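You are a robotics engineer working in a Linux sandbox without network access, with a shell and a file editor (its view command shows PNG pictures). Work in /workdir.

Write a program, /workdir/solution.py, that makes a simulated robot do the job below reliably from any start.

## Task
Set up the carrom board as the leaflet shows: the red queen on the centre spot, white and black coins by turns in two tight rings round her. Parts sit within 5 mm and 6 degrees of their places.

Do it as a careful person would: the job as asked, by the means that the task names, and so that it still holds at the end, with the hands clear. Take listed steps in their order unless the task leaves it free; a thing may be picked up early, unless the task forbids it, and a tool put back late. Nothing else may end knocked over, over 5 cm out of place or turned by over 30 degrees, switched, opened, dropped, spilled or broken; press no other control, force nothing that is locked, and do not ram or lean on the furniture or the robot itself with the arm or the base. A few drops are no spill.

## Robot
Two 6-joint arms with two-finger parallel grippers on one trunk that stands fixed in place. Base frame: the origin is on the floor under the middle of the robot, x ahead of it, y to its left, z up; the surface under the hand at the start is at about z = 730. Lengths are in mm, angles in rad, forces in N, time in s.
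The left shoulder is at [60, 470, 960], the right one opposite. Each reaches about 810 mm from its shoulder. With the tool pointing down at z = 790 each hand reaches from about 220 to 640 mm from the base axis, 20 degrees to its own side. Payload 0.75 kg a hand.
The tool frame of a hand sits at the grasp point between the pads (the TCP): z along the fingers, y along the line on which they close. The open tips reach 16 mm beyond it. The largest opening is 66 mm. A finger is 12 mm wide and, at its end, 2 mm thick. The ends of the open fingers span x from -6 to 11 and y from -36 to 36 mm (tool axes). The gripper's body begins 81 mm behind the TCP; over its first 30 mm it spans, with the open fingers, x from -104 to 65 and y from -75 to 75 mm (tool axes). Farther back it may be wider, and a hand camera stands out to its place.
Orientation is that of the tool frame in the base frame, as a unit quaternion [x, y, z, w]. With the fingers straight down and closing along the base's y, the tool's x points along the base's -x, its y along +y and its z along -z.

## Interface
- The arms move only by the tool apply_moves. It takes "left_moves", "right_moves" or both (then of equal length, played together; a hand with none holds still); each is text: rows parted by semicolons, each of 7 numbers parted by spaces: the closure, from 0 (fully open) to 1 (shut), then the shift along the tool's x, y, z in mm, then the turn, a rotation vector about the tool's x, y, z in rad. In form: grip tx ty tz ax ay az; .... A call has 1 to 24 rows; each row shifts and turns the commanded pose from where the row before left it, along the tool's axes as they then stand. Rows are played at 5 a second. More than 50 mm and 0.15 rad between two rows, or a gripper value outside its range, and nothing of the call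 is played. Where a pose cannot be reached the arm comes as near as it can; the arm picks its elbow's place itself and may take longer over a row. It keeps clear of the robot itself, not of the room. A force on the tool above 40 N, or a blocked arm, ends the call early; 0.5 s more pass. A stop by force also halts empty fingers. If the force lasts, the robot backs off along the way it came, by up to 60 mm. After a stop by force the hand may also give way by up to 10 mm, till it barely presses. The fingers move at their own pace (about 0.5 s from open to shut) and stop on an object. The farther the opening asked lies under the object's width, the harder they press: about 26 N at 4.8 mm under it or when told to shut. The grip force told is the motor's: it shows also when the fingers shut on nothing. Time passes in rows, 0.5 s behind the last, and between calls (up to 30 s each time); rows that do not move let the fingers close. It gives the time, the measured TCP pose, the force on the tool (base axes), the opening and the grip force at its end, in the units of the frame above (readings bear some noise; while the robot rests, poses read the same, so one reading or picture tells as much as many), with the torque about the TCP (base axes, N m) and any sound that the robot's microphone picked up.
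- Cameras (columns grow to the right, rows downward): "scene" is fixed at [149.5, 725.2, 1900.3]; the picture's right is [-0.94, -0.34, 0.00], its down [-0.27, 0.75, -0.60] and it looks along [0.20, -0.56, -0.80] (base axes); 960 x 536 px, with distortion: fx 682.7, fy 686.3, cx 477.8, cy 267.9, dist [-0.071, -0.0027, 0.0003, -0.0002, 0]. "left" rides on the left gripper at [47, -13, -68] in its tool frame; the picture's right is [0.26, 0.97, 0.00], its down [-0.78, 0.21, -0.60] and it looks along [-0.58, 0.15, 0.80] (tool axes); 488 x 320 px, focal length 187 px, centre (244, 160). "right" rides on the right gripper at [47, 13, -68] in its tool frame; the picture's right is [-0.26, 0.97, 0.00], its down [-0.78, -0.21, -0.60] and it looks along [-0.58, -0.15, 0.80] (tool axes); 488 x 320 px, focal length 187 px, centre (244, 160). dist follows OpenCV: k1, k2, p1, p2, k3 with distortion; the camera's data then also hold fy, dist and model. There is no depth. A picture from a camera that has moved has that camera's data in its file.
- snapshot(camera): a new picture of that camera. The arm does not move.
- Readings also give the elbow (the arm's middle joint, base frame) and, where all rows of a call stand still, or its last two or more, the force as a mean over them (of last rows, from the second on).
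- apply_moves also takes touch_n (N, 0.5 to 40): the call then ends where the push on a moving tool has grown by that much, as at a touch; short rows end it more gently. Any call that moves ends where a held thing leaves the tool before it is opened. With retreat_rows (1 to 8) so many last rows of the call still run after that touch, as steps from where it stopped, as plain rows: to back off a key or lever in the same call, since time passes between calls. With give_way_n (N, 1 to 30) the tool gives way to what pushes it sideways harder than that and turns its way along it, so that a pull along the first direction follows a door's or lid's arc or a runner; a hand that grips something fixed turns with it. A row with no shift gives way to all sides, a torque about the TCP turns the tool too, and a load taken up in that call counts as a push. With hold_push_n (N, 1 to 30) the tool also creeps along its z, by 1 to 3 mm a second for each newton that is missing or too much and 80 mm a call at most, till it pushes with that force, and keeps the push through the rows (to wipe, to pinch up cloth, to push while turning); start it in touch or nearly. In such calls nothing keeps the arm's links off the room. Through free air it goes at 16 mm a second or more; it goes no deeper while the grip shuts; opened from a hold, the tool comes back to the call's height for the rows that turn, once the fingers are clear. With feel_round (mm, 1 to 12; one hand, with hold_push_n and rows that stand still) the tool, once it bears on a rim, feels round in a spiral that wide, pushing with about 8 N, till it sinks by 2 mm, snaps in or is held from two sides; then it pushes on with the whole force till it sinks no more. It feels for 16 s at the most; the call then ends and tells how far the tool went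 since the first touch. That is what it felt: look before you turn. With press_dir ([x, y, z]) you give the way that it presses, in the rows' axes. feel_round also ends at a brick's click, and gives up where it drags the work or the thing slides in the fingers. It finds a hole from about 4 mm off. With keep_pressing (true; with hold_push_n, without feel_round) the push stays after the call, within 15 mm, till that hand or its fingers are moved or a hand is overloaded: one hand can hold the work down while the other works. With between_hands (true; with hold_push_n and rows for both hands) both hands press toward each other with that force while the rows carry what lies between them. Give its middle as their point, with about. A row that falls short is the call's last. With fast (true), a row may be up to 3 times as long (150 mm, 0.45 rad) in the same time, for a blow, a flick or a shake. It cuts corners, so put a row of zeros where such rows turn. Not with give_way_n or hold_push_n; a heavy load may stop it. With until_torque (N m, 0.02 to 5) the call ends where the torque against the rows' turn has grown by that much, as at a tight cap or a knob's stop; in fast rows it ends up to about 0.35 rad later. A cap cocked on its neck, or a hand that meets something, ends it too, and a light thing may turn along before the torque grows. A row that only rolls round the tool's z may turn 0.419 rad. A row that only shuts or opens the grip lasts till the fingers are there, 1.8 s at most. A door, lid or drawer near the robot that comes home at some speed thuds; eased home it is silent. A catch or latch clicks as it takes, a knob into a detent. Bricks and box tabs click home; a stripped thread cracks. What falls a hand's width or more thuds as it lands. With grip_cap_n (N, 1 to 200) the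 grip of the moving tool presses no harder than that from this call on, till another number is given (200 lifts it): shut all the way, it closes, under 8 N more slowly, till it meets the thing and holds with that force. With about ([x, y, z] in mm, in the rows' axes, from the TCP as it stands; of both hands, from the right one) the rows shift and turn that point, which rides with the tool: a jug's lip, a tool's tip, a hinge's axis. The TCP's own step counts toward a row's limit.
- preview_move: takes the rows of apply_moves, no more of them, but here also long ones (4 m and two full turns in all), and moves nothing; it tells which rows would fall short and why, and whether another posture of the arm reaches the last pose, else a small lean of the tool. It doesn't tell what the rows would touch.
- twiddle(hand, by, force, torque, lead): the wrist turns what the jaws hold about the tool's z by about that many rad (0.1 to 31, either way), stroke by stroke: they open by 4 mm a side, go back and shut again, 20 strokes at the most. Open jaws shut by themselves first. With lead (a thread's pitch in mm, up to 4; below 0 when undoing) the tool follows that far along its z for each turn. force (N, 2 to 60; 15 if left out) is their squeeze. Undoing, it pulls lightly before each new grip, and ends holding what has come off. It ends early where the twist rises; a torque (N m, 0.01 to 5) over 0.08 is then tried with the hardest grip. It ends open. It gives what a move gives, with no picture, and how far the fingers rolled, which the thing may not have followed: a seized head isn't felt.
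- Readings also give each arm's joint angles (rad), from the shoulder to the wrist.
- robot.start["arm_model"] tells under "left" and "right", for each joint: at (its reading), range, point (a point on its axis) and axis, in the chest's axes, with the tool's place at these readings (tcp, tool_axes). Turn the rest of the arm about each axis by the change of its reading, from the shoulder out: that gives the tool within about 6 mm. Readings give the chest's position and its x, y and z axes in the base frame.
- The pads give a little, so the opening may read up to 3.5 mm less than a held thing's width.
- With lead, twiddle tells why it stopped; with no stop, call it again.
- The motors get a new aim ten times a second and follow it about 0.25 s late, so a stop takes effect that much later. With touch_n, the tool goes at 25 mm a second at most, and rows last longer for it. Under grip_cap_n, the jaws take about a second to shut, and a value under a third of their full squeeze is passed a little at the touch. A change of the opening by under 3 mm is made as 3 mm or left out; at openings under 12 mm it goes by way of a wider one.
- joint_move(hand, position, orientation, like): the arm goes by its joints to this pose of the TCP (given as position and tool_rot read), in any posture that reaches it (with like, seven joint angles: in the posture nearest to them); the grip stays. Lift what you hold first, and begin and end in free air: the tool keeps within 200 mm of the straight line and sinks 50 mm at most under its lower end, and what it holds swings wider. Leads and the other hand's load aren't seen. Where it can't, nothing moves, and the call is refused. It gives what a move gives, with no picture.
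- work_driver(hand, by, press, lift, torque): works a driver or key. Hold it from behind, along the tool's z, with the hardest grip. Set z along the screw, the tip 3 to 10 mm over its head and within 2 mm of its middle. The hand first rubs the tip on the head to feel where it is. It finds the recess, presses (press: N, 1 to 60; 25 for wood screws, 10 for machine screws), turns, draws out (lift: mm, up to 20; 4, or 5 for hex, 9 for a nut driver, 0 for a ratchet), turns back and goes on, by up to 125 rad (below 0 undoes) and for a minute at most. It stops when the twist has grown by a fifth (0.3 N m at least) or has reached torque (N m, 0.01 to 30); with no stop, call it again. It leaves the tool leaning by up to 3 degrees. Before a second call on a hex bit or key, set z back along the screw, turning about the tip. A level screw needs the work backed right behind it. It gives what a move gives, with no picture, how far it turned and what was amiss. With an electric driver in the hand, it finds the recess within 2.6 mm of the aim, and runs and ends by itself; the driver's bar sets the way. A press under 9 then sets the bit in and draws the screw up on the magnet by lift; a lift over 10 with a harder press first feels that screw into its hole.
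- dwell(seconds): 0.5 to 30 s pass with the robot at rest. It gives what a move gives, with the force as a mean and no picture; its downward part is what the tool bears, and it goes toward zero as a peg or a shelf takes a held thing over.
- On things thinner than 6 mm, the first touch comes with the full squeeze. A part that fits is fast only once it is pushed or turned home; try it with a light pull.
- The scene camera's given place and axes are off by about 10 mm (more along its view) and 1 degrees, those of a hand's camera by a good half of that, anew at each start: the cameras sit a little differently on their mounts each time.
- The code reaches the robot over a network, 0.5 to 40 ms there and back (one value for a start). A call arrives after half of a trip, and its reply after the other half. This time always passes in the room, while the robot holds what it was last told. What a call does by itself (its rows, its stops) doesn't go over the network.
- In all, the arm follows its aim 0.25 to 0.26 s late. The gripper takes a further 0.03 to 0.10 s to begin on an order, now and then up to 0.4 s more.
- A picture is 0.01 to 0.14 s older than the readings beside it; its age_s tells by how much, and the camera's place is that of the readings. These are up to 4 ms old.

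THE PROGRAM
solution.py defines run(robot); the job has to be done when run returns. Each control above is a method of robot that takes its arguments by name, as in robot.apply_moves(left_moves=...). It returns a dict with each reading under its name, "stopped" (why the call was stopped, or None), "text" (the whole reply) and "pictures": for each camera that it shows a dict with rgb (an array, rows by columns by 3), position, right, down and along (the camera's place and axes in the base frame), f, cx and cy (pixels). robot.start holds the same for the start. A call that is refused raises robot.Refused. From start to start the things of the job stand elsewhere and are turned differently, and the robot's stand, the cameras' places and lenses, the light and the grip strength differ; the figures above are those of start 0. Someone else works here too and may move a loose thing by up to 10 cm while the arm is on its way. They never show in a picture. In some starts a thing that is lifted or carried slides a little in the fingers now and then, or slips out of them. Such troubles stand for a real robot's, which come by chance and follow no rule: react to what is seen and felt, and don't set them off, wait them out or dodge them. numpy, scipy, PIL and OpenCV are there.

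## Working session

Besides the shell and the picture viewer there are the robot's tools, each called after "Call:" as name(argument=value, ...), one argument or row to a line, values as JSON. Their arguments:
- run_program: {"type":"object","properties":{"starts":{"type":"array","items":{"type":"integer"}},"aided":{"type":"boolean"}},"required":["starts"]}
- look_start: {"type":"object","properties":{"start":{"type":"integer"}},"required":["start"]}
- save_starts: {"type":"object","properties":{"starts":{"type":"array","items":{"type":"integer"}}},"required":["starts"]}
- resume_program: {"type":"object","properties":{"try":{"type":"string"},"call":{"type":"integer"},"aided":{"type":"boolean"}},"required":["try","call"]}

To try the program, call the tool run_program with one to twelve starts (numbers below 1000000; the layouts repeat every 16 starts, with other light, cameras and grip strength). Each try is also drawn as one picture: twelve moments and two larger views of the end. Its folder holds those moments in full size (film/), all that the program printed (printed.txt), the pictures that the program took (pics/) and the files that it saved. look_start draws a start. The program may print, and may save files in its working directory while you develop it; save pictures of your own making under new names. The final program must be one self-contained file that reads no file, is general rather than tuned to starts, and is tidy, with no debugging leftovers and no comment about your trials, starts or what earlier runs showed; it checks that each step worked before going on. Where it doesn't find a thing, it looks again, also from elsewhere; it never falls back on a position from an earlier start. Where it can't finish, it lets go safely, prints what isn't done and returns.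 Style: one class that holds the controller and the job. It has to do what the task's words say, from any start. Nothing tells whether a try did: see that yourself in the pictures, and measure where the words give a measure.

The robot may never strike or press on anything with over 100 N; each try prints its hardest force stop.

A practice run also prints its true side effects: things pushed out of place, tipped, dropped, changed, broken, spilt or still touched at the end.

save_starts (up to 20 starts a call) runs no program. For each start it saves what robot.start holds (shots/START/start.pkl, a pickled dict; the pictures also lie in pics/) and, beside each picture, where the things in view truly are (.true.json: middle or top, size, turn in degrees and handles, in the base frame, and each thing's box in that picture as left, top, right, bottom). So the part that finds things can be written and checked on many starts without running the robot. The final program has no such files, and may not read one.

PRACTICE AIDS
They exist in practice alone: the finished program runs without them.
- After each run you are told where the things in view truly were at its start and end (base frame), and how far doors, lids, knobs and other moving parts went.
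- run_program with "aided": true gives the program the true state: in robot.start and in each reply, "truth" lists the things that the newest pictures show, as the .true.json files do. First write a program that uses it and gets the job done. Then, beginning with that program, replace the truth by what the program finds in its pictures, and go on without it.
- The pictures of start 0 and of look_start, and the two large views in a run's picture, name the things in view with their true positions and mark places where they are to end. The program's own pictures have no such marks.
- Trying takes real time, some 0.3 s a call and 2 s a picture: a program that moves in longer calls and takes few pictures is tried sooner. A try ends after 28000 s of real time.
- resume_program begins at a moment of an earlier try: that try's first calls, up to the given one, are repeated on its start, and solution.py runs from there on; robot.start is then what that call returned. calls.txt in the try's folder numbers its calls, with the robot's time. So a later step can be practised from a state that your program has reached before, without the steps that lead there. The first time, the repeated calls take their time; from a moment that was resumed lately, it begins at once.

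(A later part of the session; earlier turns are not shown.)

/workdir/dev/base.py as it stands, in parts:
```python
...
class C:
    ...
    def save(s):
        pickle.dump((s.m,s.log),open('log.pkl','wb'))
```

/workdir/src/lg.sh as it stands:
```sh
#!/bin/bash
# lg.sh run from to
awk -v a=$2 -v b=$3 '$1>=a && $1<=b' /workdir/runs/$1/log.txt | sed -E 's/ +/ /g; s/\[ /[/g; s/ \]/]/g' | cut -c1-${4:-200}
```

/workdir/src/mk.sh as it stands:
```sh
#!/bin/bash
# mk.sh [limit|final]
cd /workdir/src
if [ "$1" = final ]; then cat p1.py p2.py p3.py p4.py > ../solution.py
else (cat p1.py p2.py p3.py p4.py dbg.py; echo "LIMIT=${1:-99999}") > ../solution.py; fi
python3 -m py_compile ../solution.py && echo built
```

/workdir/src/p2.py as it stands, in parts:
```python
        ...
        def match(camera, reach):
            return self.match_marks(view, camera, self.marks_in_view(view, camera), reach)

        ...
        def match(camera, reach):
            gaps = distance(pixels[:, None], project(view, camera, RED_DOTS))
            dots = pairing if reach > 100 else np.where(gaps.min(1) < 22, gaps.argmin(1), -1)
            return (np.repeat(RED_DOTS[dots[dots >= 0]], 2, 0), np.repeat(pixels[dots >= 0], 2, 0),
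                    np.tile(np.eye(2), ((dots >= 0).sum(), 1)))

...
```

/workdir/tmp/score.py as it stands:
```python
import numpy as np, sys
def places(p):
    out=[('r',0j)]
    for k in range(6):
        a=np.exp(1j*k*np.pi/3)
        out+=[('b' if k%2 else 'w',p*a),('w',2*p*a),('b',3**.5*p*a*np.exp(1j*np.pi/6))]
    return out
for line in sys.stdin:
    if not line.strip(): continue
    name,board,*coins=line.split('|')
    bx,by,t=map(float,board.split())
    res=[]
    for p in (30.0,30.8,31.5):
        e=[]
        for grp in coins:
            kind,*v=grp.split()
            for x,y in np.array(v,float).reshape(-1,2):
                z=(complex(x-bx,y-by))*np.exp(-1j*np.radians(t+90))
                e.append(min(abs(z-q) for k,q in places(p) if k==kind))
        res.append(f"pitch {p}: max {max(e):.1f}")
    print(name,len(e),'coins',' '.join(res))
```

View /workdir/runs/055_start443/film.png

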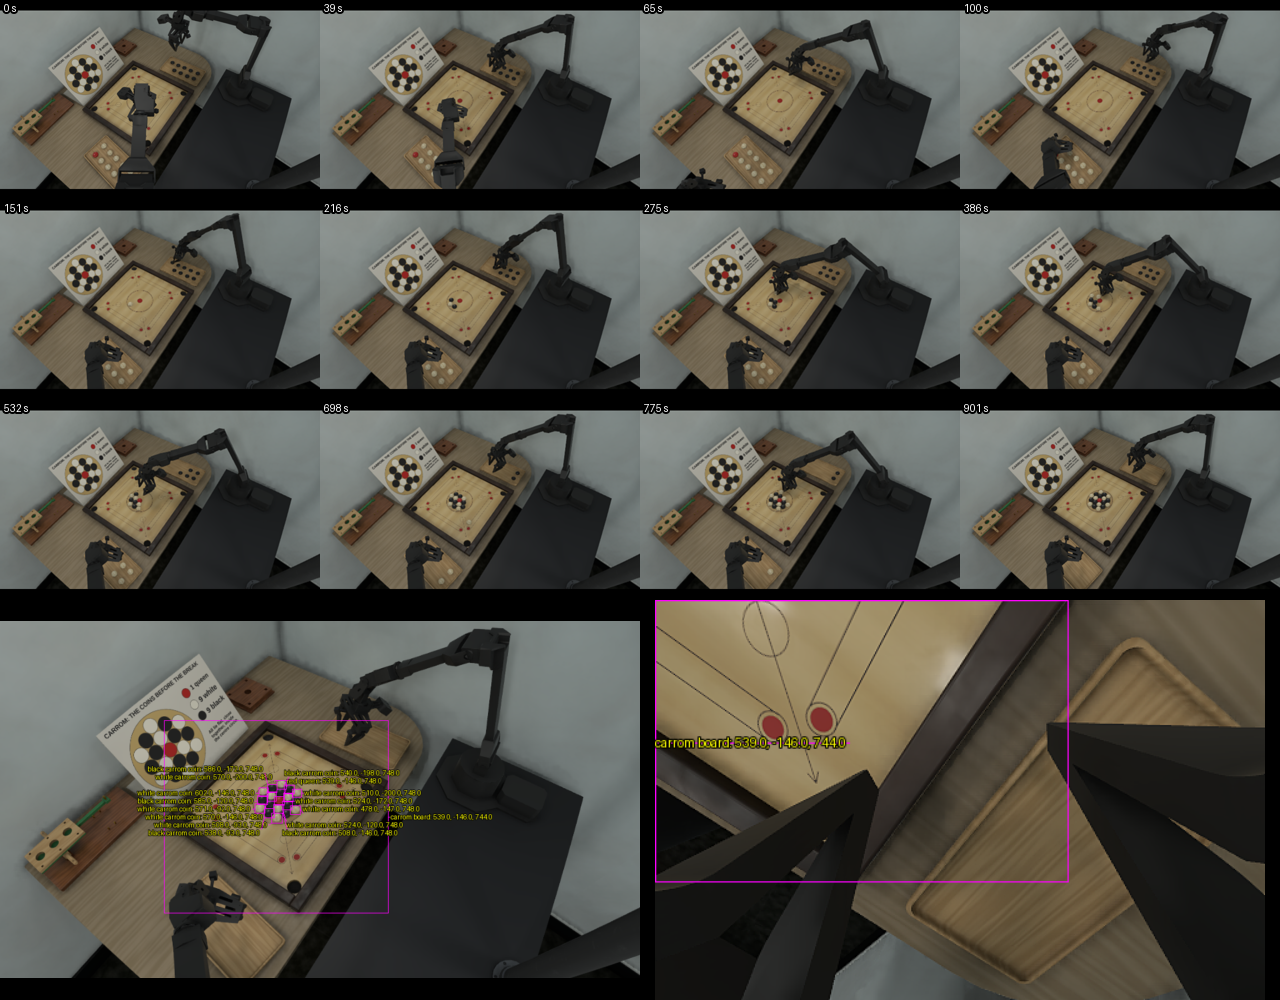

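```bash
cd /workdir && cat > tmp/miss.py <<'E'
import re,glob,collections,numpy as np
rows=[]
for f in sorted(glob.glob('runs/0[3-5]*_start*/log.txt')):
    for l in open(f):
        m=re.match(r'(\d+)\s+drive (\w) (\d+) goal \[(.*?)\] err \[(.*?)\]',l)
        if m and int(m[1])<58:
            g=np.array(m[4].split(),float);e=np.array(m[5].split(),float)
            rows.append((f[5:-8],int(m[1]),m[2],g,e))
print(len(rows),len({r[0] for r in rows}))
mx=np.array([np.abs(r[4]).max() for r in rows])
print(np.percentile(mx,[50,90,99,99.9]).round(1))
for r in sorted(rows,key=lambda r:-np.abs(r[4]).max())[:14]: print(*r)
E
python3 tmp/miss.py; cd src && ./mk.sh 50
```

```text
1991 105
[1.9 3.5 5.3 6.9]
051_start275 46 l [-160.   60.   80.] [-2.6  1.3 -7.4]
044_start281 35 l [-70.5 120.4  60. ] [-1.7  1.7 -6.9]
052_start275 46 l [-160.   60.   80.] [-2.6  0.9 -6.9]
048_start264 48 l [-20. 190.  90.] [-1.7  0.1 -6.7]
049_start9 35 l [-71.3 121.   59.9] [-2.3  1.3 -6.3]
036_start211 46 l [-160.   60.   80.] [-0.8  4.4 -6.2]
035_start211 46 l [-160.   60.   80.] [-1.5  3.3 -6. ]
035_start213 48 l [-20. 190.  90.] [ 0.1  2.9 -5.9]
037_start237 23 r [-140. -150.   60.] [ 5.9  4.  -0.8]
030_start163 53 r [-106.1 -369.1  110. ] [5.8 0.9 1.2]
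036_start232 48 l [-20. 190.  90.] [-5.1  0.1 -5.8]
030_start163 46 l [-160.   60.   80.] [-1.2  1.5 -5.7]
038_start213 48 l [-20. 190.  90.] [-0.1  3.2 -5.7]
035_start209 46 l [-160.   60.   80.] [-2.4  3.8 -5.6]
built
```

Call:
run_program(
  starts=[443],
  aided=true,
)

```text
start 443: the program ran to its end; ended at 54 s after 52 calls; force stops 0; side effects: none; picture: runs/056_start443/film.png
truly, at the start (base frame, mm): carrom board middle [538.0, -147.0, 744.0], turned -90.0 degrees; red queen middle [532.0, 255.0, 740.0], turned -8.0 degrees; white carrom coin middle [324.0, 219.0, 740.0], turned -8.0 degrees; white carrom coin middle [374.0, 217.0, 740.0], turned -8.0 degrees; white carrom coin middle [427.0, 208.0, 740.0], turned -8.0 degrees; white carrom coin middle [474.0, 204.0, 740.0], turned -8.0 degrees; white carrom coin middle [527.0, 194.0, 740.0], turned -8.0 degrees; white carrom coin middle [333.0, 280.0, 740.0], turned -8.0 degrees; white carrom coin middle [385.0, 273.0, 740.0], turned -8.0 degrees; white carrom coin middle [432.0, 266.0, 740.0], turned -8.0 degrees; white carrom coin middle [484.0, 262.0, 740.0], turned -8.0 degrees; black carrom coin middle [339.0, -553.0, 740.0], turned 1.0 degrees; black carrom coin middle [394.0, -550.0, 740.0], turned 1.0 degrees; black carrom coin middle [444.0, -549.0, 740.0], turned 1.0 degrees; black carrom coin middle [492.0, -546.0, 740.0], turned 1.0 degrees; black carrom coin middle [541.0, -547.0, 740.0], turned 1.0 degrees
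truly, at the end (base frame, mm): carrom board middle [538.0, -147.0, 744.0], turned -90.0 degrees; white carrom coin middle [324.0, 219.0, 740.0], turned -8.0 degrees; white carrom coin middle [374.0, 217.0, 740.0], turned -8.0 degrees; white carrom coin middle [427.0, 208.0, 740.0], turned -8.0 degrees; white carrom coin middle [474.0, 204.0, 740.0], turned -8.0 degrees; white carrom coin middle [527.0, 194.0, 740.0], turned -8.0 degrees; white carrom coin middle [333.0, 280.0, 740.0], turned -8.0 degrees; white carrom coin middle [385.0, 273.0, 740.0], turned -8.0 degrees; white carrom coin middle [432.0, 266.0, 740.0], turned -8.0 degrees; white carrom coin middle [484.0, 262.0, 740.0], turned -8.0 degrees; black carrom coin middle [339.0, -553.0, 740.0], turned 1.0 degrees; black carrom coin middle [394.0, -550.0, 740.0], turned 1.0 degrees; black carrom coin middle [444.0, -549.0, 740.0], turned 1.0 degrees; black carrom coin middle [492.0, -546.0, 740.0], turned 1.0 degrees; black carrom coin middle [541.0, -547.0, 740.0], turned 1.0 degrees; black carrom coin middle [341.0, -495.0, 740.0], turned 1.0 degrees
calls 52 real 27 err - - - - - - - - - - - - - - - - - - - | 0
```

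```bash
cd /workdir/src && ./mk.sh final && md5sum ../solution.py && ./lg.sh 056_start443 27 52 170 | grep -v mount; for r in 051_start275 036_start211; do echo $r; ./lg.sh $r 42 50 170 | grep -v mount; done
```

```text
built
bd04030fcd9ff6a878b4885284ea4914  ../solution.py
27 drive r 5 goal [-70. -260. 90.] err [1.9 0.8 0.2] dq [-170 -304 412 10 67 -326] lag [-7 -38 1 4 9 -11]
28 drive l 20 goal [-110. 110. 70.] err [-0.5 0.1 -1.3] dq [855 962 -1212 -185 74 733] lag [2 -7 -14 -3 3 2]
29 opening l 66.0 66.0 0.1
31 opening l 46 46.0 0.1
33 opening l 28 28.1 0.1
35 drive l 2 goal [-71.4 121.5 59.8] err [-1.4 1.8 -1.9] dq [-60 89 -143 2 42 5] lag [-1 -6 -17 0 1 1]
36 opening l 66.0 66.0 0.0
38 opening l 46 46.0 0.1
40 opening l 28 28.1 0.1
42 drive l 7 goal [-120. 130. 140.] err [-0.7 -1.7 1.9] dq [35 -363 442 69 -179 -71] lag [0 -47 -1 6 -8 -4]
43 find_board True [-0.4 -539.7 150.6 -743.]
44 drive l 6 goal [-100. 110. 60.] err [0.8 1.9 -2.6] dq [-14 171 -46 47 -122 -80] lag [-1 -10 -15 4 2 -2]
45 look 1 heel [-99.4 109. 59.5] [-73.7 25.1] corr [-0.1 -2.8 2.1]
46 drive l 3 goal [-160. 60. 80.] err [-0.1 1.4 -0.7] dq [119 4 -75 3 63 -2] lag [2 -7 -16 -3 2 5]
47 look 1 heel [-159.2 60.4 79.7] [-81.2 26.1] corr [0.9 -1. 0.4]
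48 drive l 5 goal [-20. 190. 90.] err [0.8 -0.9 -1.4] dq [-303 -79 114 8 -27 -1] lag [-3 -9 -13 0 7 4]
49 look 1 heel [-19.9 190. 87.9] [-63.6 25.7] corr [-0.7 0.9 -0.6]
50 drive l 10 goal [-110. 350. 90.] err [3.8 -1.3 0.3] dq [-164 -444 761 116 -126 -473] lag [0 -42 0 3 0 -2]
51 drive r 9 goal [-13.9 -20.8 90.] err [-1.2 -0.8 -3.1] dq [484 359 -614 -183 155 531] lag [2 -10 -16 4 4 -3]
52 look 1 heel [-14.7 -21.8 86.1] [57.9 18.3] corr [0.4 -0.2 -0.8]
52 seen 
52 STATE - - - - - - - - - - - - - - - - - - - | loose 
051_start275
42 drive l 6 goal [-120. 130. 140.] err [2.6 -1.1 1.7] dq [24 -309 322 130 -94 -180] lag [4 -46 0 9 -3 -5]
43 find_board True [-0.3 -533.2 100.6 -743.7]
44 drive l 6 goal [-100. 110. 60.] err [-0.3 1.2 -2.1] dq [-12 180 -31 47 -155 33] lag [5 -8 -14 1 -3 12]
45 look 1 heel [-100.4 111.2 58.3] [-72.7 25.7] corr [-0.1 0. 0.4]
46 drive l 3 goal [-160. 60. 80.] err [-2.6 1.3 -7.4] dq [135 -13 -56 -31 59 54] lag [-2 -23 -17 6 8 -5]
47 look 1 heel [-161.2 60.7 72.2] [-79.1 25.2] corr [1.4 -0.6 -0.4]
48 drive l 6 goal [-20. 190. 90.] err [0.5 3.8 1.1] dq [-327 -47 26 10 16 -8] lag [5 -2 -15 0 -1 7]
49 look 1 heel [-20.3 194. 91.7] [-60.8 25.6] corr [-0.9 0.2 0.6]
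50 drive l 8 goal [-110. 350. 90.] err [-1.2 -3. 2.5] dq [-199 -377 634 110 -55 -509] lag [-9 -32 0 5 2 -16]
036_start211
42 drive l 6 goal [-120. 130. 140.] err [-1.7 -0.1 2.5] dq [23 -319 335 132 -102 -184] lag [1 -43 -1 3 -3 -2]
43 find_board True [-0.3 -533.3 100.8 -743.4]
44 drive l 6 goal [-100. 110. 60.] err [0.4 1.3 -0.7] dq [-18 192 -52 46 -143 36] lag [1 -6 -15 -9 -6 13]
45 look 1 heel [-98.8 111.4 60.] [-72.3 26.] corr [0.8 0.1 0.7]
46 drive l 3 goal [-160. 60. 80.] err [-0.8 4.4 -6.2] dq [140 -12 -53 -42 57 62] lag [5 -12 -19 -2 -1 3]
47 look 1 heel [-160. 62.5 74.6] [-78.9 25.5] corr [0.8 -1.8 0.8]
48 drive l 6 goal [-20. 190. 90.] err [-0.1 -0.1 -2.] dq [-320 -36 14 0 20 11] lag [-3 -9 -13 -1 9 8]
49 look 1 heel [-21. 189.8 87.7] [-60.4 25.7] corr [-0.8 -0.1 -0.3]
50 drive l 8 goal [-110. 350. 90.] err [2.5 -1.8 -1.9] dq [-207 -388 641 119 -45 -523] lag [-3 -45 -1 0 11 1]
```

Call:
run_program(
  starts=[460,477,494,511,521,536,544,562],
)

```text
start 460: the program ran to its end; ended at 908 s after 703 calls; force stops 0; side effects: none; picture: runs/057_start460/film.png
truly, at the start (base frame, mm): carrom board middle [539.0, -99.0, 744.0], turned -92.0 degrees; red queen middle [556.0, 311.0, 740.0], turned -4.0 degrees; white carrom coin middle [351.0, 262.0, 740.0], turned -4.0 degrees; white carrom coin middle [401.0, 263.0, 740.0], turned -4.0 degrees; white carrom coin middle [454.0, 258.0, 740.0], turned -4.0 degrees; white carrom coin middle [501.0, 257.0, 740.0], turned -4.0 degrees; white carrom coin middle [555.0, 250.0, 740.0], turned -4.0 degrees; white carrom coin middle [356.0, 323.0, 740.0], turned -4.0 degrees; white carrom coin middle [408.0, 320.0, 740.0], turned -4.0 degrees; white carrom coin middle [456.0, 315.0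, 740.0], turned -4.0 degrees; white carrom coin middle [507.0, 315.0, 740.0], turned -4.0 degrees; black carrom coin middle [353.0, -524.0, 740.0], turned 4.0 degrees; black carrom coin middle [407.0, -518.0, 740.0], turned 4.0 degrees; black carrom coin middle [457.0, -514.0, 740.0], turned 4.0 degrees; black carrom coin middle [352.0, -466.0, 740.0], turned 4.0 degrees; black carrom coin middle [399.0, -458.0, 740.0], turned 4.0 degrees
truly, at the end (base frame, mm): carrom board middle [541.0, -96.0, 744.0], turned -92.0 degrees; red queen middle [541.0, -97.0, 748.0], turned -51.0 degrees; white carrom coin middle [510.0, -147.0, 748.0], turned -10.0 degrees; white carrom coin middle [572.0, -97.0, 748.0], turned -27.0 degrees; white carrom coin middle [570.0, -151.0, 748.0], turned -11.0 degrees; white carrom coin middle [526.0, -122.0, 748.0], turned -30.0 degrees; white carrom coin middle [527.0, -69.0, 748.0], turned -41.0 degrees; white carrom coin middle [603.0, -99.0, 748.0], turned -45.0 degrees; black carrom coin middle [494.0, -121.0, 748.0], turned 9.0 degrees; black carrom coin middle [511.0, -96.0, 748.0], turned 21.0 degrees; black carrom coin middle [589.0, -72.0, 748.0], turned 23.0 degrees; black carrom coin middle [557.0, -70.0, 748.0], turned 35.0 degrees; black carrom coin middle [539.0, -150.0, 748.0], turned 3.0 degrees; black carrom coin middle [556.0, -123.0, 748.0], turned 4.0 degrees; black carrom coin middle [586.0, -125.0, 748.0], turned 18.0 degrees; white coin tray middle [457.0, 287.0, 737.0], turned -4.0 degrees
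The board is set up; no coin is more than 2.0 mm off.

start 477: the program ran to its end; ended at 907 s after 700 calls; force stops 0; side effects: none; picture: runs/057_start477/film.png
truly, at the start (base frame, mm): carrom board middle [538.0, -97.0, 744.0], turned -90.0 degrees; red queen middle [542.0, 298.0, 740.0], turned -9.0 degrees; white carrom coin middle [333.0, 267.0, 740.0], turned -9.0 degrees; white carrom coin middle [384.0, 263.0, 740.0], turned -9.0 degrees; white carrom coin middle [436.0, 254.0, 740.0], turned -9.0 degrees; white carrom coin middle [483.0, 249.0, 740.0], turned -9.0 degrees; white carrom coin middle [535.0, 238.0, 740.0], turned -9.0 degrees; white carrom coin middle [344.0, 327.0, 740.0], turned -9.0 degrees; white carrom coin middle [395.0, 319.0, 740.0], turned -9.0 degrees; white carrom coin middle [442.0, 311.0, 740.0], turned -9.0 degrees; white carrom coin middle [493.0, 306.0, 740.0], turned -9.0 degrees; black carrom coin middle [357.0, -496.0, 740.0], turned 5.0 degrees; black carrom coin middle [411.0, -489.0, 740.0], turned 5.0 degrees; black carrom coin middle [460.0, -485.0, 740.0], turned 5.0 degrees; black carrom coin middle [508.0, -479.0, 740.0], turned 5.0 degrees; black carrom coin middle [355.0, -438.0, 740.0], turned 5.0 degrees
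truly, at the end (base frame, mm): carrom board middle [539.0, -96.0, 744.0], turned -90.0 degrees; red queen middle [538.0, -96.0, 748.0], turned -49.0 degrees; white carrom coin middle [508.0, -150.0, 748.0], turned -15.0 degrees; white carrom coin middle [477.0, -97.0, 748.0], turned -17.0 degrees; white carrom coin middle [525.0, -69.0, 748.0], turned -36.0 degrees; white carrom coin middle [508.0, -42.0, 748.0], turned -45.0 degrees; white carrom coin middle [570.0, -43.0, 748.0], turned -44.0 degrees; white carrom coin middle [570.0, -150.0, 748.0], turned -21.0 degrees; white carrom coin middle [523.0, -122.0, 748.0], turned -28.0 degrees; white carrom coin middle [569.0, -96.0, 748.0], turned -38.0 degrees; white carrom coin middle [600.0, -96.0, 748.0], turned -42.0 degrees; black carrom coin middle [539.0, -148.0, 748.0], turned 10.0 degrees; black carrom coin middle [507.0, -97.0, 748.0], turned 9.0 degrees; black carrom coin middle [586.0, -123.0, 748.0], turned 16.0 degrees; black carrom coin middle [585.0, -69.0, 748.0], turned 23.0 degrees; black carrom coin middle [538.0, -41.0, 748.0], turned 34.0 degrees
Beginning anew: a black coin is no longer where it was seen.
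The board is set up; no coin is more than 2.0 mm off.

start 494: the program ran to its end; ended at 903 s after 692 calls; force stops 0; side effects: none; picture: runs/057_start494/film.png
truly, at the start (base frame, mm): carrom board middle [538.0, -97.0, 744.0], turned -90.0 degrees; red queen middle [535.0, 307.0, 740.0], turned -7.0 degrees; white carrom coin middle [328.0, 270.0, 740.0], turned -7.0 degrees; white carrom coin middle [378.0, 268.0, 740.0], turned -7.0 degrees; white carrom coin middle [430.0, 260.0, 740.0], turned -7.0 degrees; white carrom coin middle [478.0, 256.0, 740.0], turned -7.0 degrees; white carrom coin middle [530.0, 247.0, 740.0], turned -7.0 degrees; white carrom coin middle [336.0, 331.0, 740.0], turned -7.0 degrees; white carrom coin middle [388.0, 324.0, 740.0], turned -7.0 degrees; white carrom coin middle [436.0, 317.0, 740.0], turned -7.0 degrees; white carrom coin middle [487.0, 314.0, 740.0], turned -7.0 degrees; black carrom coin middle [323.0, -498.0, 740.0], turned -1.0 degrees; black carrom coin middle [377.0, -496.0, 740.0], turned -1.0 degrees; black carrom coin middle [427.0, -497.0, 740.0], turned -1.0 degrees; black carrom coin middle [475.0, -495.0, 740.0], turned -1.0 degrees; black carrom coin middle [525.0, -498.0, 740.0], turned -1.0 degrees
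truly, at the end (base frame, mm): carrom board middle [540.0, -95.0, 744.0], turned -90.0 degrees; white carrom coin middle [510.0, -149.0, 748.0], turned -15.0 degrees; white coin tray middle [433.0, 289.0, 737.0], turned -7.0 degrees; black coin tray middle [429.0, -470.0, 737.0], turned -1.0 degrees
The board is set up; no coin is more than 2.1 mm off.

start 511: the program ran to its end; ended at 932 s after 710 calls; force stops 0; side effects: none; picture: runs/057_start511/film.png
truly, at the start (base frame, mm): carrom board middle [540.0, -90.0, 744.0], turned -91.0 degrees; red queen middle [537.0, 311.0, 740.0], turned -2.0 degrees; white carrom coin middle [335.0, 254.0, 740.0], turned -2.0 degrees; white carrom coin middle [385.0, 256.0, 740.0], turned -2.0 degrees; white carrom coin middle [438.0, 254.0, 740.0], turned -2.0 degrees; white carrom coin middle [485.0, 255.0, 740.0], turned -2.0 degrees; white carrom coin middle [538.0, 250.0, 740.0], turned -2.0 degrees; white carrom coin middle [337.0, 315.0, 740.0], turned -2.0 degrees; white carrom coin middle [389.0, 314.0, 740.0], turned -2.0 degrees; white carrom coin middle [437.0, 311.0, 740.0], turned -2.0 degrees; white carrom coin middle [488.0, 312.0, 740.0], turned -2.0 degrees; black carrom coin middle [339.0, -485.0, 740.0], turned -1.0 degrees; black carrom coin middle [393.0, -484.0, 740.0], turned -1.0 degrees; black carrom coin middle [443.0, -484.0, 740.0], turned -1.0 degrees; black carrom coin middle [491.0, -482.0, 740.0], turned -1.0 degrees; black carrom coin middle [342.0, -427.0, 740.0], turned -1.0 degrees
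truly, at the end (base frame, mm): carrom board middle [542.0, -86.0, 744.0], turned -91.0 degrees; red queen middle [542.0, -87.0, 748.0], turned -41.0 degrees; white carrom coin middle [509.0, -137.0, 748.0], turned -8.0 degrees; white carrom coin middle [481.0, -85.0, 748.0], turned -20.0 degrees; white carrom coin middle [574.0, -87.0, 748.0], turned -24.0 degrees; white carrom coin middle [604.0, -88.0, 748.0], turned -42.0 degrees; white carrom coin middle [575.0, -35.0, 748.0], turned -42.0 degrees; white carrom coin middle [572.0, -141.0, 748.0], turned -13.0 degrees; white carrom coin middle [527.0, -113.0, 748.0], turned -23.0 degrees; white carrom coin middle [528.0, -59.0, 748.0], turned -43.0 degrees; white carrom coin middle [513.0, -33.0, 748.0], turned -41.0 degrees; black carrom coin middle [557.0, -114.0, 748.0], turned 3.0 degrees; black carrom coin middle [497.0, -59.0, 748.0], turned 7.0 degrees; black carrom coin middle [559.0, -61.0, 748.0], turned 7.0 degrees; black carrom coin middle [543.0, -33.0, 748.0], turned 19.0 degrees; black carrom coin middle [590.0, -61.0, 748.0], turned 14.0 degrees
Beginning anew: a black coin is no longer where it was seen.
The board is set up; no coin is more than 2.4 mm off.

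start 521: the program ran to its end; ended at 955 s after 755 calls; force stops 0; side effects: none; picture: runs/057_start521/film.png
truly, at the start (base frame, mm): carrom board middle [638.0, -97.0, 744.0], turned -90.0 degrees; red queen middle [665.0, 313.0, 740.0], turned -12.0 degrees; white carrom coin middle [455.0, 295.0, 740.0], turned -12.0 degrees; white carrom coin middle [505.0, 288.0, 740.0], turned -12.0 degrees; white carrom coin middle [556.0, 275.0, 740.0], turned -12.0 degrees; white carrom coin middle [603.0, 267.0, 740.0], turned -12.0 degrees; white carrom coin middle [654.0, 253.0, 740.0], turned -12.0 degrees; white carrom coin middle [469.0, 355.0, 740.0], turned -12.0 degrees; white carrom coin middle [519.0, 343.0, 740.0], turned -12.0 degrees; white carrom coin middle [566.0, 332.0, 740.0], turned -12.0 degrees; white carrom coin middle [617.0, 324.0, 740.0], turned -12.0 degrees; black carrom coin middle [452.0, -516.0, 740.0], turned 8.0 degrees; black carrom coin middle [506.0, -506.0, 740.0], turned 8.0 degrees; black carrom coin middle [555.0, -498.0, 740.0], turned 8.0 degrees; black carrom coin middle [602.0, -489.0, 740.0], turned 8.0 degrees; black carrom coin middle [652.0, -484.0, 740.0], turned 8.0 degrees
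truly, at the end (base frame, mm): carrom board middle [640.0, -95.0, 744.0], turned -90.0 degrees; red queen middle [641.0, -95.0, 748.0], turned -46.0 degrees; white carrom coin middle [673.0, -148.0, 748.0], turned -25.0 degrees; white carrom coin middle [625.0, -122.0, 748.0], turned -30.0 degrees; white carrom coin middle [673.0, -97.0, 748.0], turned -53.0 degrees; white carrom coin middle [611.0, -43.0, 748.0], turned -45.0 degrees; white carrom coin middle [672.0, -42.0, 748.0], turned -58.0 degrees; white carrom coin middle [579.0, -96.0, 748.0], turned -31.0 degrees; white carrom coin middle [625.0, -69.0, 748.0], turned -39.0 degrees; white carrom coin middle [610.0, -148.0, 748.0], turned -39.0 degrees; white carrom coin middle [703.0, -95.0, 748.0], turned -74.0 degrees; black carrom coin middle [657.0, -122.0, 748.0], turned 38.0 degrees; black carrom coin middle [594.0, -69.0, 748.0], turned 35.0 degrees; black carrom coin middle [657.0, -70.0, 748.0], turned 27.0 degrees; black carrom coin middle [687.0, -69.0, 748.0], turned 17.0 degrees; black carrom coin middle [641.0, -148.0, 748.0], turned 41.0 degrees
The board is set up; no coin is more than 2.2 mm off.

start 536: the program ran to its end; ended at 903 s after 703 calls; force stops 0; side effects: none; picture: runs/057_start536/film.png
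truly, at the start (base frame, mm): carrom board middle [588.0, -147.0, 744.0], turned -90.0 degrees; red queen middle [594.0, 254.0, 740.0], turned -6.0 degrees; white carrom coin middle [388.0, 211.0, 740.0], turned -6.0 degrees; white carrom coin middle [438.0, 210.0, 740.0], turned -6.0 degrees; white carrom coin middle [491.0, 203.0, 740.0], turned -6.0 degrees; white carrom coin middle [538.0, 201.0, 740.0], turned -6.0 degrees; white carrom coin middle [591.0, 193.0, 740.0], turned -6.0 degrees; white carrom coin middle [395.0, 272.0, 740.0], turned -6.0 degrees; white carrom coin middle [446.0, 266.0, 740.0], turned -6.0 degrees; white carrom coin middle [494.0, 261.0, 740.0], turned -6.0 degrees; white carrom coin middle [545.0, 258.0, 740.0], turned -6.0 degrees; black carrom coin middle [374.0, -541.0, 740.0], turned 2.0 degrees; black carrom coin middle [428.0, -537.0, 740.0], turned 2.0 degrees; black carrom coin middle [478.0, -535.0, 740.0], turned 2.0 degrees; black carrom coin middle [526.0, -530.0, 740.0], turned 2.0 degrees; black carrom coin middle [575.0, -531.0, 740.0], turned 2.0 degrees
truly, at the end (base frame, mm): carrom board middle [589.0, -145.0, 744.0], turned -90.0 degrees; red queen middle [589.0, -145.0, 748.0], turned -42.0 degrees; white carrom coin middle [559.0, -198.0, 748.0], turned -12.0 degrees; white carrom coin middle [529.0, -146.0, 748.0], turned -14.0 degrees; white carrom coin middle [621.0, -145.0, 748.0], turned -30.0 degrees; white carrom coin middle [559.0, -92.0, 748.0], turned -36.0 degrees; white carrom coin middle [621.0, -92.0, 748.0], turned -40.0 degrees; white carrom coin middle [620.0, -199.0, 748.0], turned -15.0 degrees; white carrom coin middle [574.0, -172.0, 748.0], turned -25.0 degrees; white carrom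 coin middle [574.0, -118.0, 748.0], turned -24.0 degrees; white carrom coin middle [651.0, -145.0, 748.0], turned -39.0 degrees; black carrom coin middle [590.0, -198.0, 748.0], turned 21.0 degrees; black carrom coin middle [543.0, -172.0, 748.0], turned 24.0 degrees; black carrom coin middle [604.0, -119.0, 748.0], turned 32.0 degrees; black carrom coin middle [604.0, -170.0, 748.0], turned 35.0 degrees; black carrom coin middle [636.0, -118.0, 748.0], turned 34.0 degrees
Beginning anew: a black coin is no longer where it was seen.
The board is set up; no coin is more than 1.4 mm off.

start 544: the program ran to its end; ended at 895 s after 691 calls; force stops 0; side effects: none; picture: runs/057_start544/film.png
truly, at the start (base frame, mm): carrom board middle [540.0, -110.0, 744.0], turned -90.0 degrees; red queen middle [526.0, 281.0, 740.0], turned -3.0 degrees; white carrom coin middle [322.0, 228.0, 740.0], turned -3.0 degrees; white carrom coin middle [372.0, 230.0, 740.0], turned -3.0 degrees; white carrom coin middle [425.0, 226.0, 740.0], turned -3.0 degrees; white carrom coin middle [472.0, 226.0, 740.0], turned -3.0 degrees; white carrom coin middle [526.0, 220.0, 740.0], turned -3.0 degrees; white carrom coin middle [326.0, 289.0, 740.0], turned -3.0 degrees; white carrom coin middle [378.0, 287.0, 740.0], turned -3.0 degrees; white carrom coin middle [426.0, 283.0, 740.0], turned -3.0 degrees; white carrom coin middle [477.0, 284.0, 740.0], turned -3.0 degrees; black carrom coin middle [331.0, -532.0, 740.0], turned 6.0 degrees; black carrom coin middle [385.0, -524.0, 740.0], turned 6.0 degrees; black carrom coin middle [434.0, -518.0, 740.0], turned 6.0 degrees; black carrom coin middle [482.0, -510.0, 740.0], turned 6.0 degrees; black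 carrom coin middle [531.0, -507.0, 740.0], turned 6.0 degrees
truly, at the end (base frame, mm): carrom board middle [540.0, -109.0, 744.0], turned -90.0 degrees; red queen middle [540.0, -110.0, 748.0], turned -42.0 degrees; white carrom coin middle [509.0, -164.0, 748.0], turned -7.0 degrees; white carrom coin middle [478.0, -109.0, 748.0], turned -16.0 degrees; white carrom coin middle [524.0, -82.0, 748.0], turned -27.0 degrees; white carrom coin middle [510.0, -56.0, 748.0], turned -37.0 degrees; white carrom coin middle [570.0, -55.0, 748.0], turned -43.0 degrees; white carrom coin middle [572.0, -162.0, 748.0], turned -12.0 degrees; white carrom coin middle [525.0, -135.0, 748.0], turned -22.0 degrees; white carrom coin middle [571.0, -110.0, 748.0], turned -37.0 degrees; white carrom coin middle [602.0, -109.0, 748.0], turned -38.0 degrees; black carrom coin middle [540.0, -162.0, 748.0], turned 16.0 degrees; black carrom coin middle [509.0, -109.0, 748.0], turned 22.0 degrees; black carrom coin middle [586.0, -136.0, 748.0], turned 24.0 degrees; black carrom coin middle [540.0, -55.0, 748.0], turned 25.0 degrees; black carrom coin middle [586.0, -82.0, 748.0], turned 34.0 degrees
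Beginning anew: a white coin is no longer where it was seen.
The board is set up; no coin is more than 1.6 mm off.

start 562: the program ran to its end; ended at 875 s after 679 calls; force stops 0; side effects: none; picture: runs/057_start562/film.png
truly, at the start (base frame, mm): carrom board middle [538.0, -147.0, 744.0], turned -90.0 degrees; red queen middle [546.0, 232.0, 740.0], turned -2.0 degrees; white carrom coin middle [344.0, 175.0, 740.0], turned -2.0 degrees; white carrom coin middle [394.0, 178.0, 740.0], turned -2.0 degrees; white carrom coin middle [447.0, 175.0, 740.0], turned -2.0 degrees; white carrom coin middle [494.0, 175.0, 740.0], turned -2.0 degrees; white carrom coin middle [547.0, 171.0, 740.0], turned -2.0 degrees; white carrom coin middle [346.0, 237.0, 740.0], turned -2.0 degrees; white carrom coin middle [398.0, 235.0, 740.0], turned -2.0 degrees; white carrom coin middle [446.0, 232.0, 740.0], turned -2.0 degrees; white carrom coin middle [498.0, 233.0, 740.0], turned -2.0 degrees; black carrom coin middle [328.0, -538.0, 740.0], turned 1.0 degrees; black carrom coin middle [383.0, -535.0, 740.0], turned 1.0 degrees; black carrom coin middle [433.0, -534.0, 740.0], turned 1.0 degrees; black carrom coin middle [481.0, -531.0, 740.0], turned 1.0 degrees; black carrom coin middle [530.0, -532.0, 740.0], turned 1.0 degrees
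truly, at the end (base frame, mm): carrom board middle [540.0, -145.0, 744.0], turned -90.0 degrees; red queen middle [539.0, -145.0, 748.0], turned -42.0 degrees; white carrom coin middle [571.0, -198.0, 748.0], turned -12.0 degrees; white carrom coin middle [510.0, -198.0, 748.0], turned -15.0 degrees; white carrom coin middle [571.0, -144.0, 748.0], turned -25.0 degrees; white carrom coin middle [509.0, -91.0, 748.0], turned -45.0 degrees; white carrom coin middle [571.0, -91.0, 748.0], turned -42.0 degrees; white carrom coin middle [478.0, -146.0, 748.0], turned -10.0 degrees; white carrom coin middle [524.0, -171.0, 748.0], turned -18.0 degrees; white carrom coin middle [525.0, -118.0, 748.0], turned -39.0 degrees; white carrom coin middle [601.0, -146.0, 748.0], turned -40.0 degrees; black carrom coin middle [540.0, -196.0, 748.0], turned 19.0 degrees; black carrom coin middle [556.0, -171.0, 748.0], turned 13.0 degrees; black carrom coin middle [509.0, -145.0, 748.0], turned 24.0 degrees; black carrom coin middle [494.0, -118.0, 748.0], turned 23.0 degrees; black carrom coin middle [586.0, -118.0, 748.0], turned 31.0 degrees
The board is set up; no coin is more than 1.8 mm off.
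```

```bash
cd /workdir && python3 tmp/score.py <<'E'
460|541 -96 -92|r 541 -97|w 510 -147 572 -97 570 -151 526 -122 527 -69 603 -99|b 494 -121 511 -96 589 -72 557 -70 539 -150 556 -123 586 -125
477|539 -96 -90|r 538 -96|w 508 -150 477 -97 525 -69 508 -42 570 -43 570 -150 523 -122 569 -96 600 -96|b 539 -148 507 -97 586 -123 585 -69 538 -41
494|540 -95 -90|w 510 -149
511|542 -86 -91|r 542 -87|w 509 -137 481 -85 574 -87 604 -88 575 -35 572 -141 527 -113 528 -59 513 -33|b 557 -114 497 -59 559 -61 543 -33 590 -61
521|640 -95 -90|r 641 -95|w 673 -148 625 -122 673 -97 611 -43 672 -42 579 -96 625 -69 610 -148 703 -95|b 657 -122 594 -69 657 -70 687 -69 641 -148
536|589 -145 -90|r 589 -145|w 559 -198 529 -146 621 -145 559 -92 621 -92 620 -199 574 -172 574 -118 651 -145|b 590 -198 543 -172 604 -119 604 -170 636 -118
544|540 -109 -90|r 540 -110|w 509 -164 478 -109 524 -82 510 -56 570 -55 572 -162 525 -135 571 -110 602 -109|b 540 -162 509 -109 586 -136 540 -55 586 -82
562|540 -145 -90|r 539 -145|w 571 -198 510 -198 571 -144 509 -91 571 -91 478 -146 524 -171 525 -118 601 -146|b 540 -196 556 -171 509 -145 494 -118 586 -118
E
python3 -c "
from PIL import Image, ImageDraw
import glob
rs=sorted(glob.glob('runs/055_*')+glob.glob('runs/057_*'))
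s=Image.new('RGB',(4*330,3*270))
for k,r in enumerate(rs):
    f=sorted(glob.glob(f'{r}/pics/*_right.png'))[-1]
    i=Image.open(f).convert('RGB').crop((140,0,360,180)).resize((330,270),Image.LANCZOS)
    ImageDraw.Draw(i).text((4,4),r[-3:],fill='blue')
    s.paste(i,((k%4)*330,(k//4)*270))
s.save('tmp/a.png')
"; md5sum solution.py tmp/final_v1.py
```

```text
460 14 coins pitch 30.0: max 2.2 pitch 30.8: max 2.1 pitch 31.5: max 3.4
477 15 coins pitch 30.0: max 3.2 pitch 30.8: max 1.9 pitch 31.5: max 2.6
494 1 coins pitch 30.0: max 2.0 pitch 30.8: max 1.0 pitch 31.5: max 1.6
511 15 coins pitch 30.0: max 2.7 pitch 30.8: max 2.2 pitch 31.5: max 3.1
521 15 coins pitch 30.0: max 3.6 pitch 30.8: max 3.0 pitch 31.5: max 3.6
536 15 coins pitch 30.0: max 2.3 pitch 30.8: max 1.9 pitch 31.5: max 3.2
544 15 coins pitch 30.0: max 3.2 pitch 30.8: max 1.7 pitch 31.5: max 2.2
562 15 coins pitch 30.0: max 2.3 pitch 30.8: max 2.3 pitch 31.5: max 3.6
bd04030fcd9ff6a878b4885284ea4914  solution.py
bd04030fcd9ff6a878b4885284ea4914  tmp/final_v1.py
```

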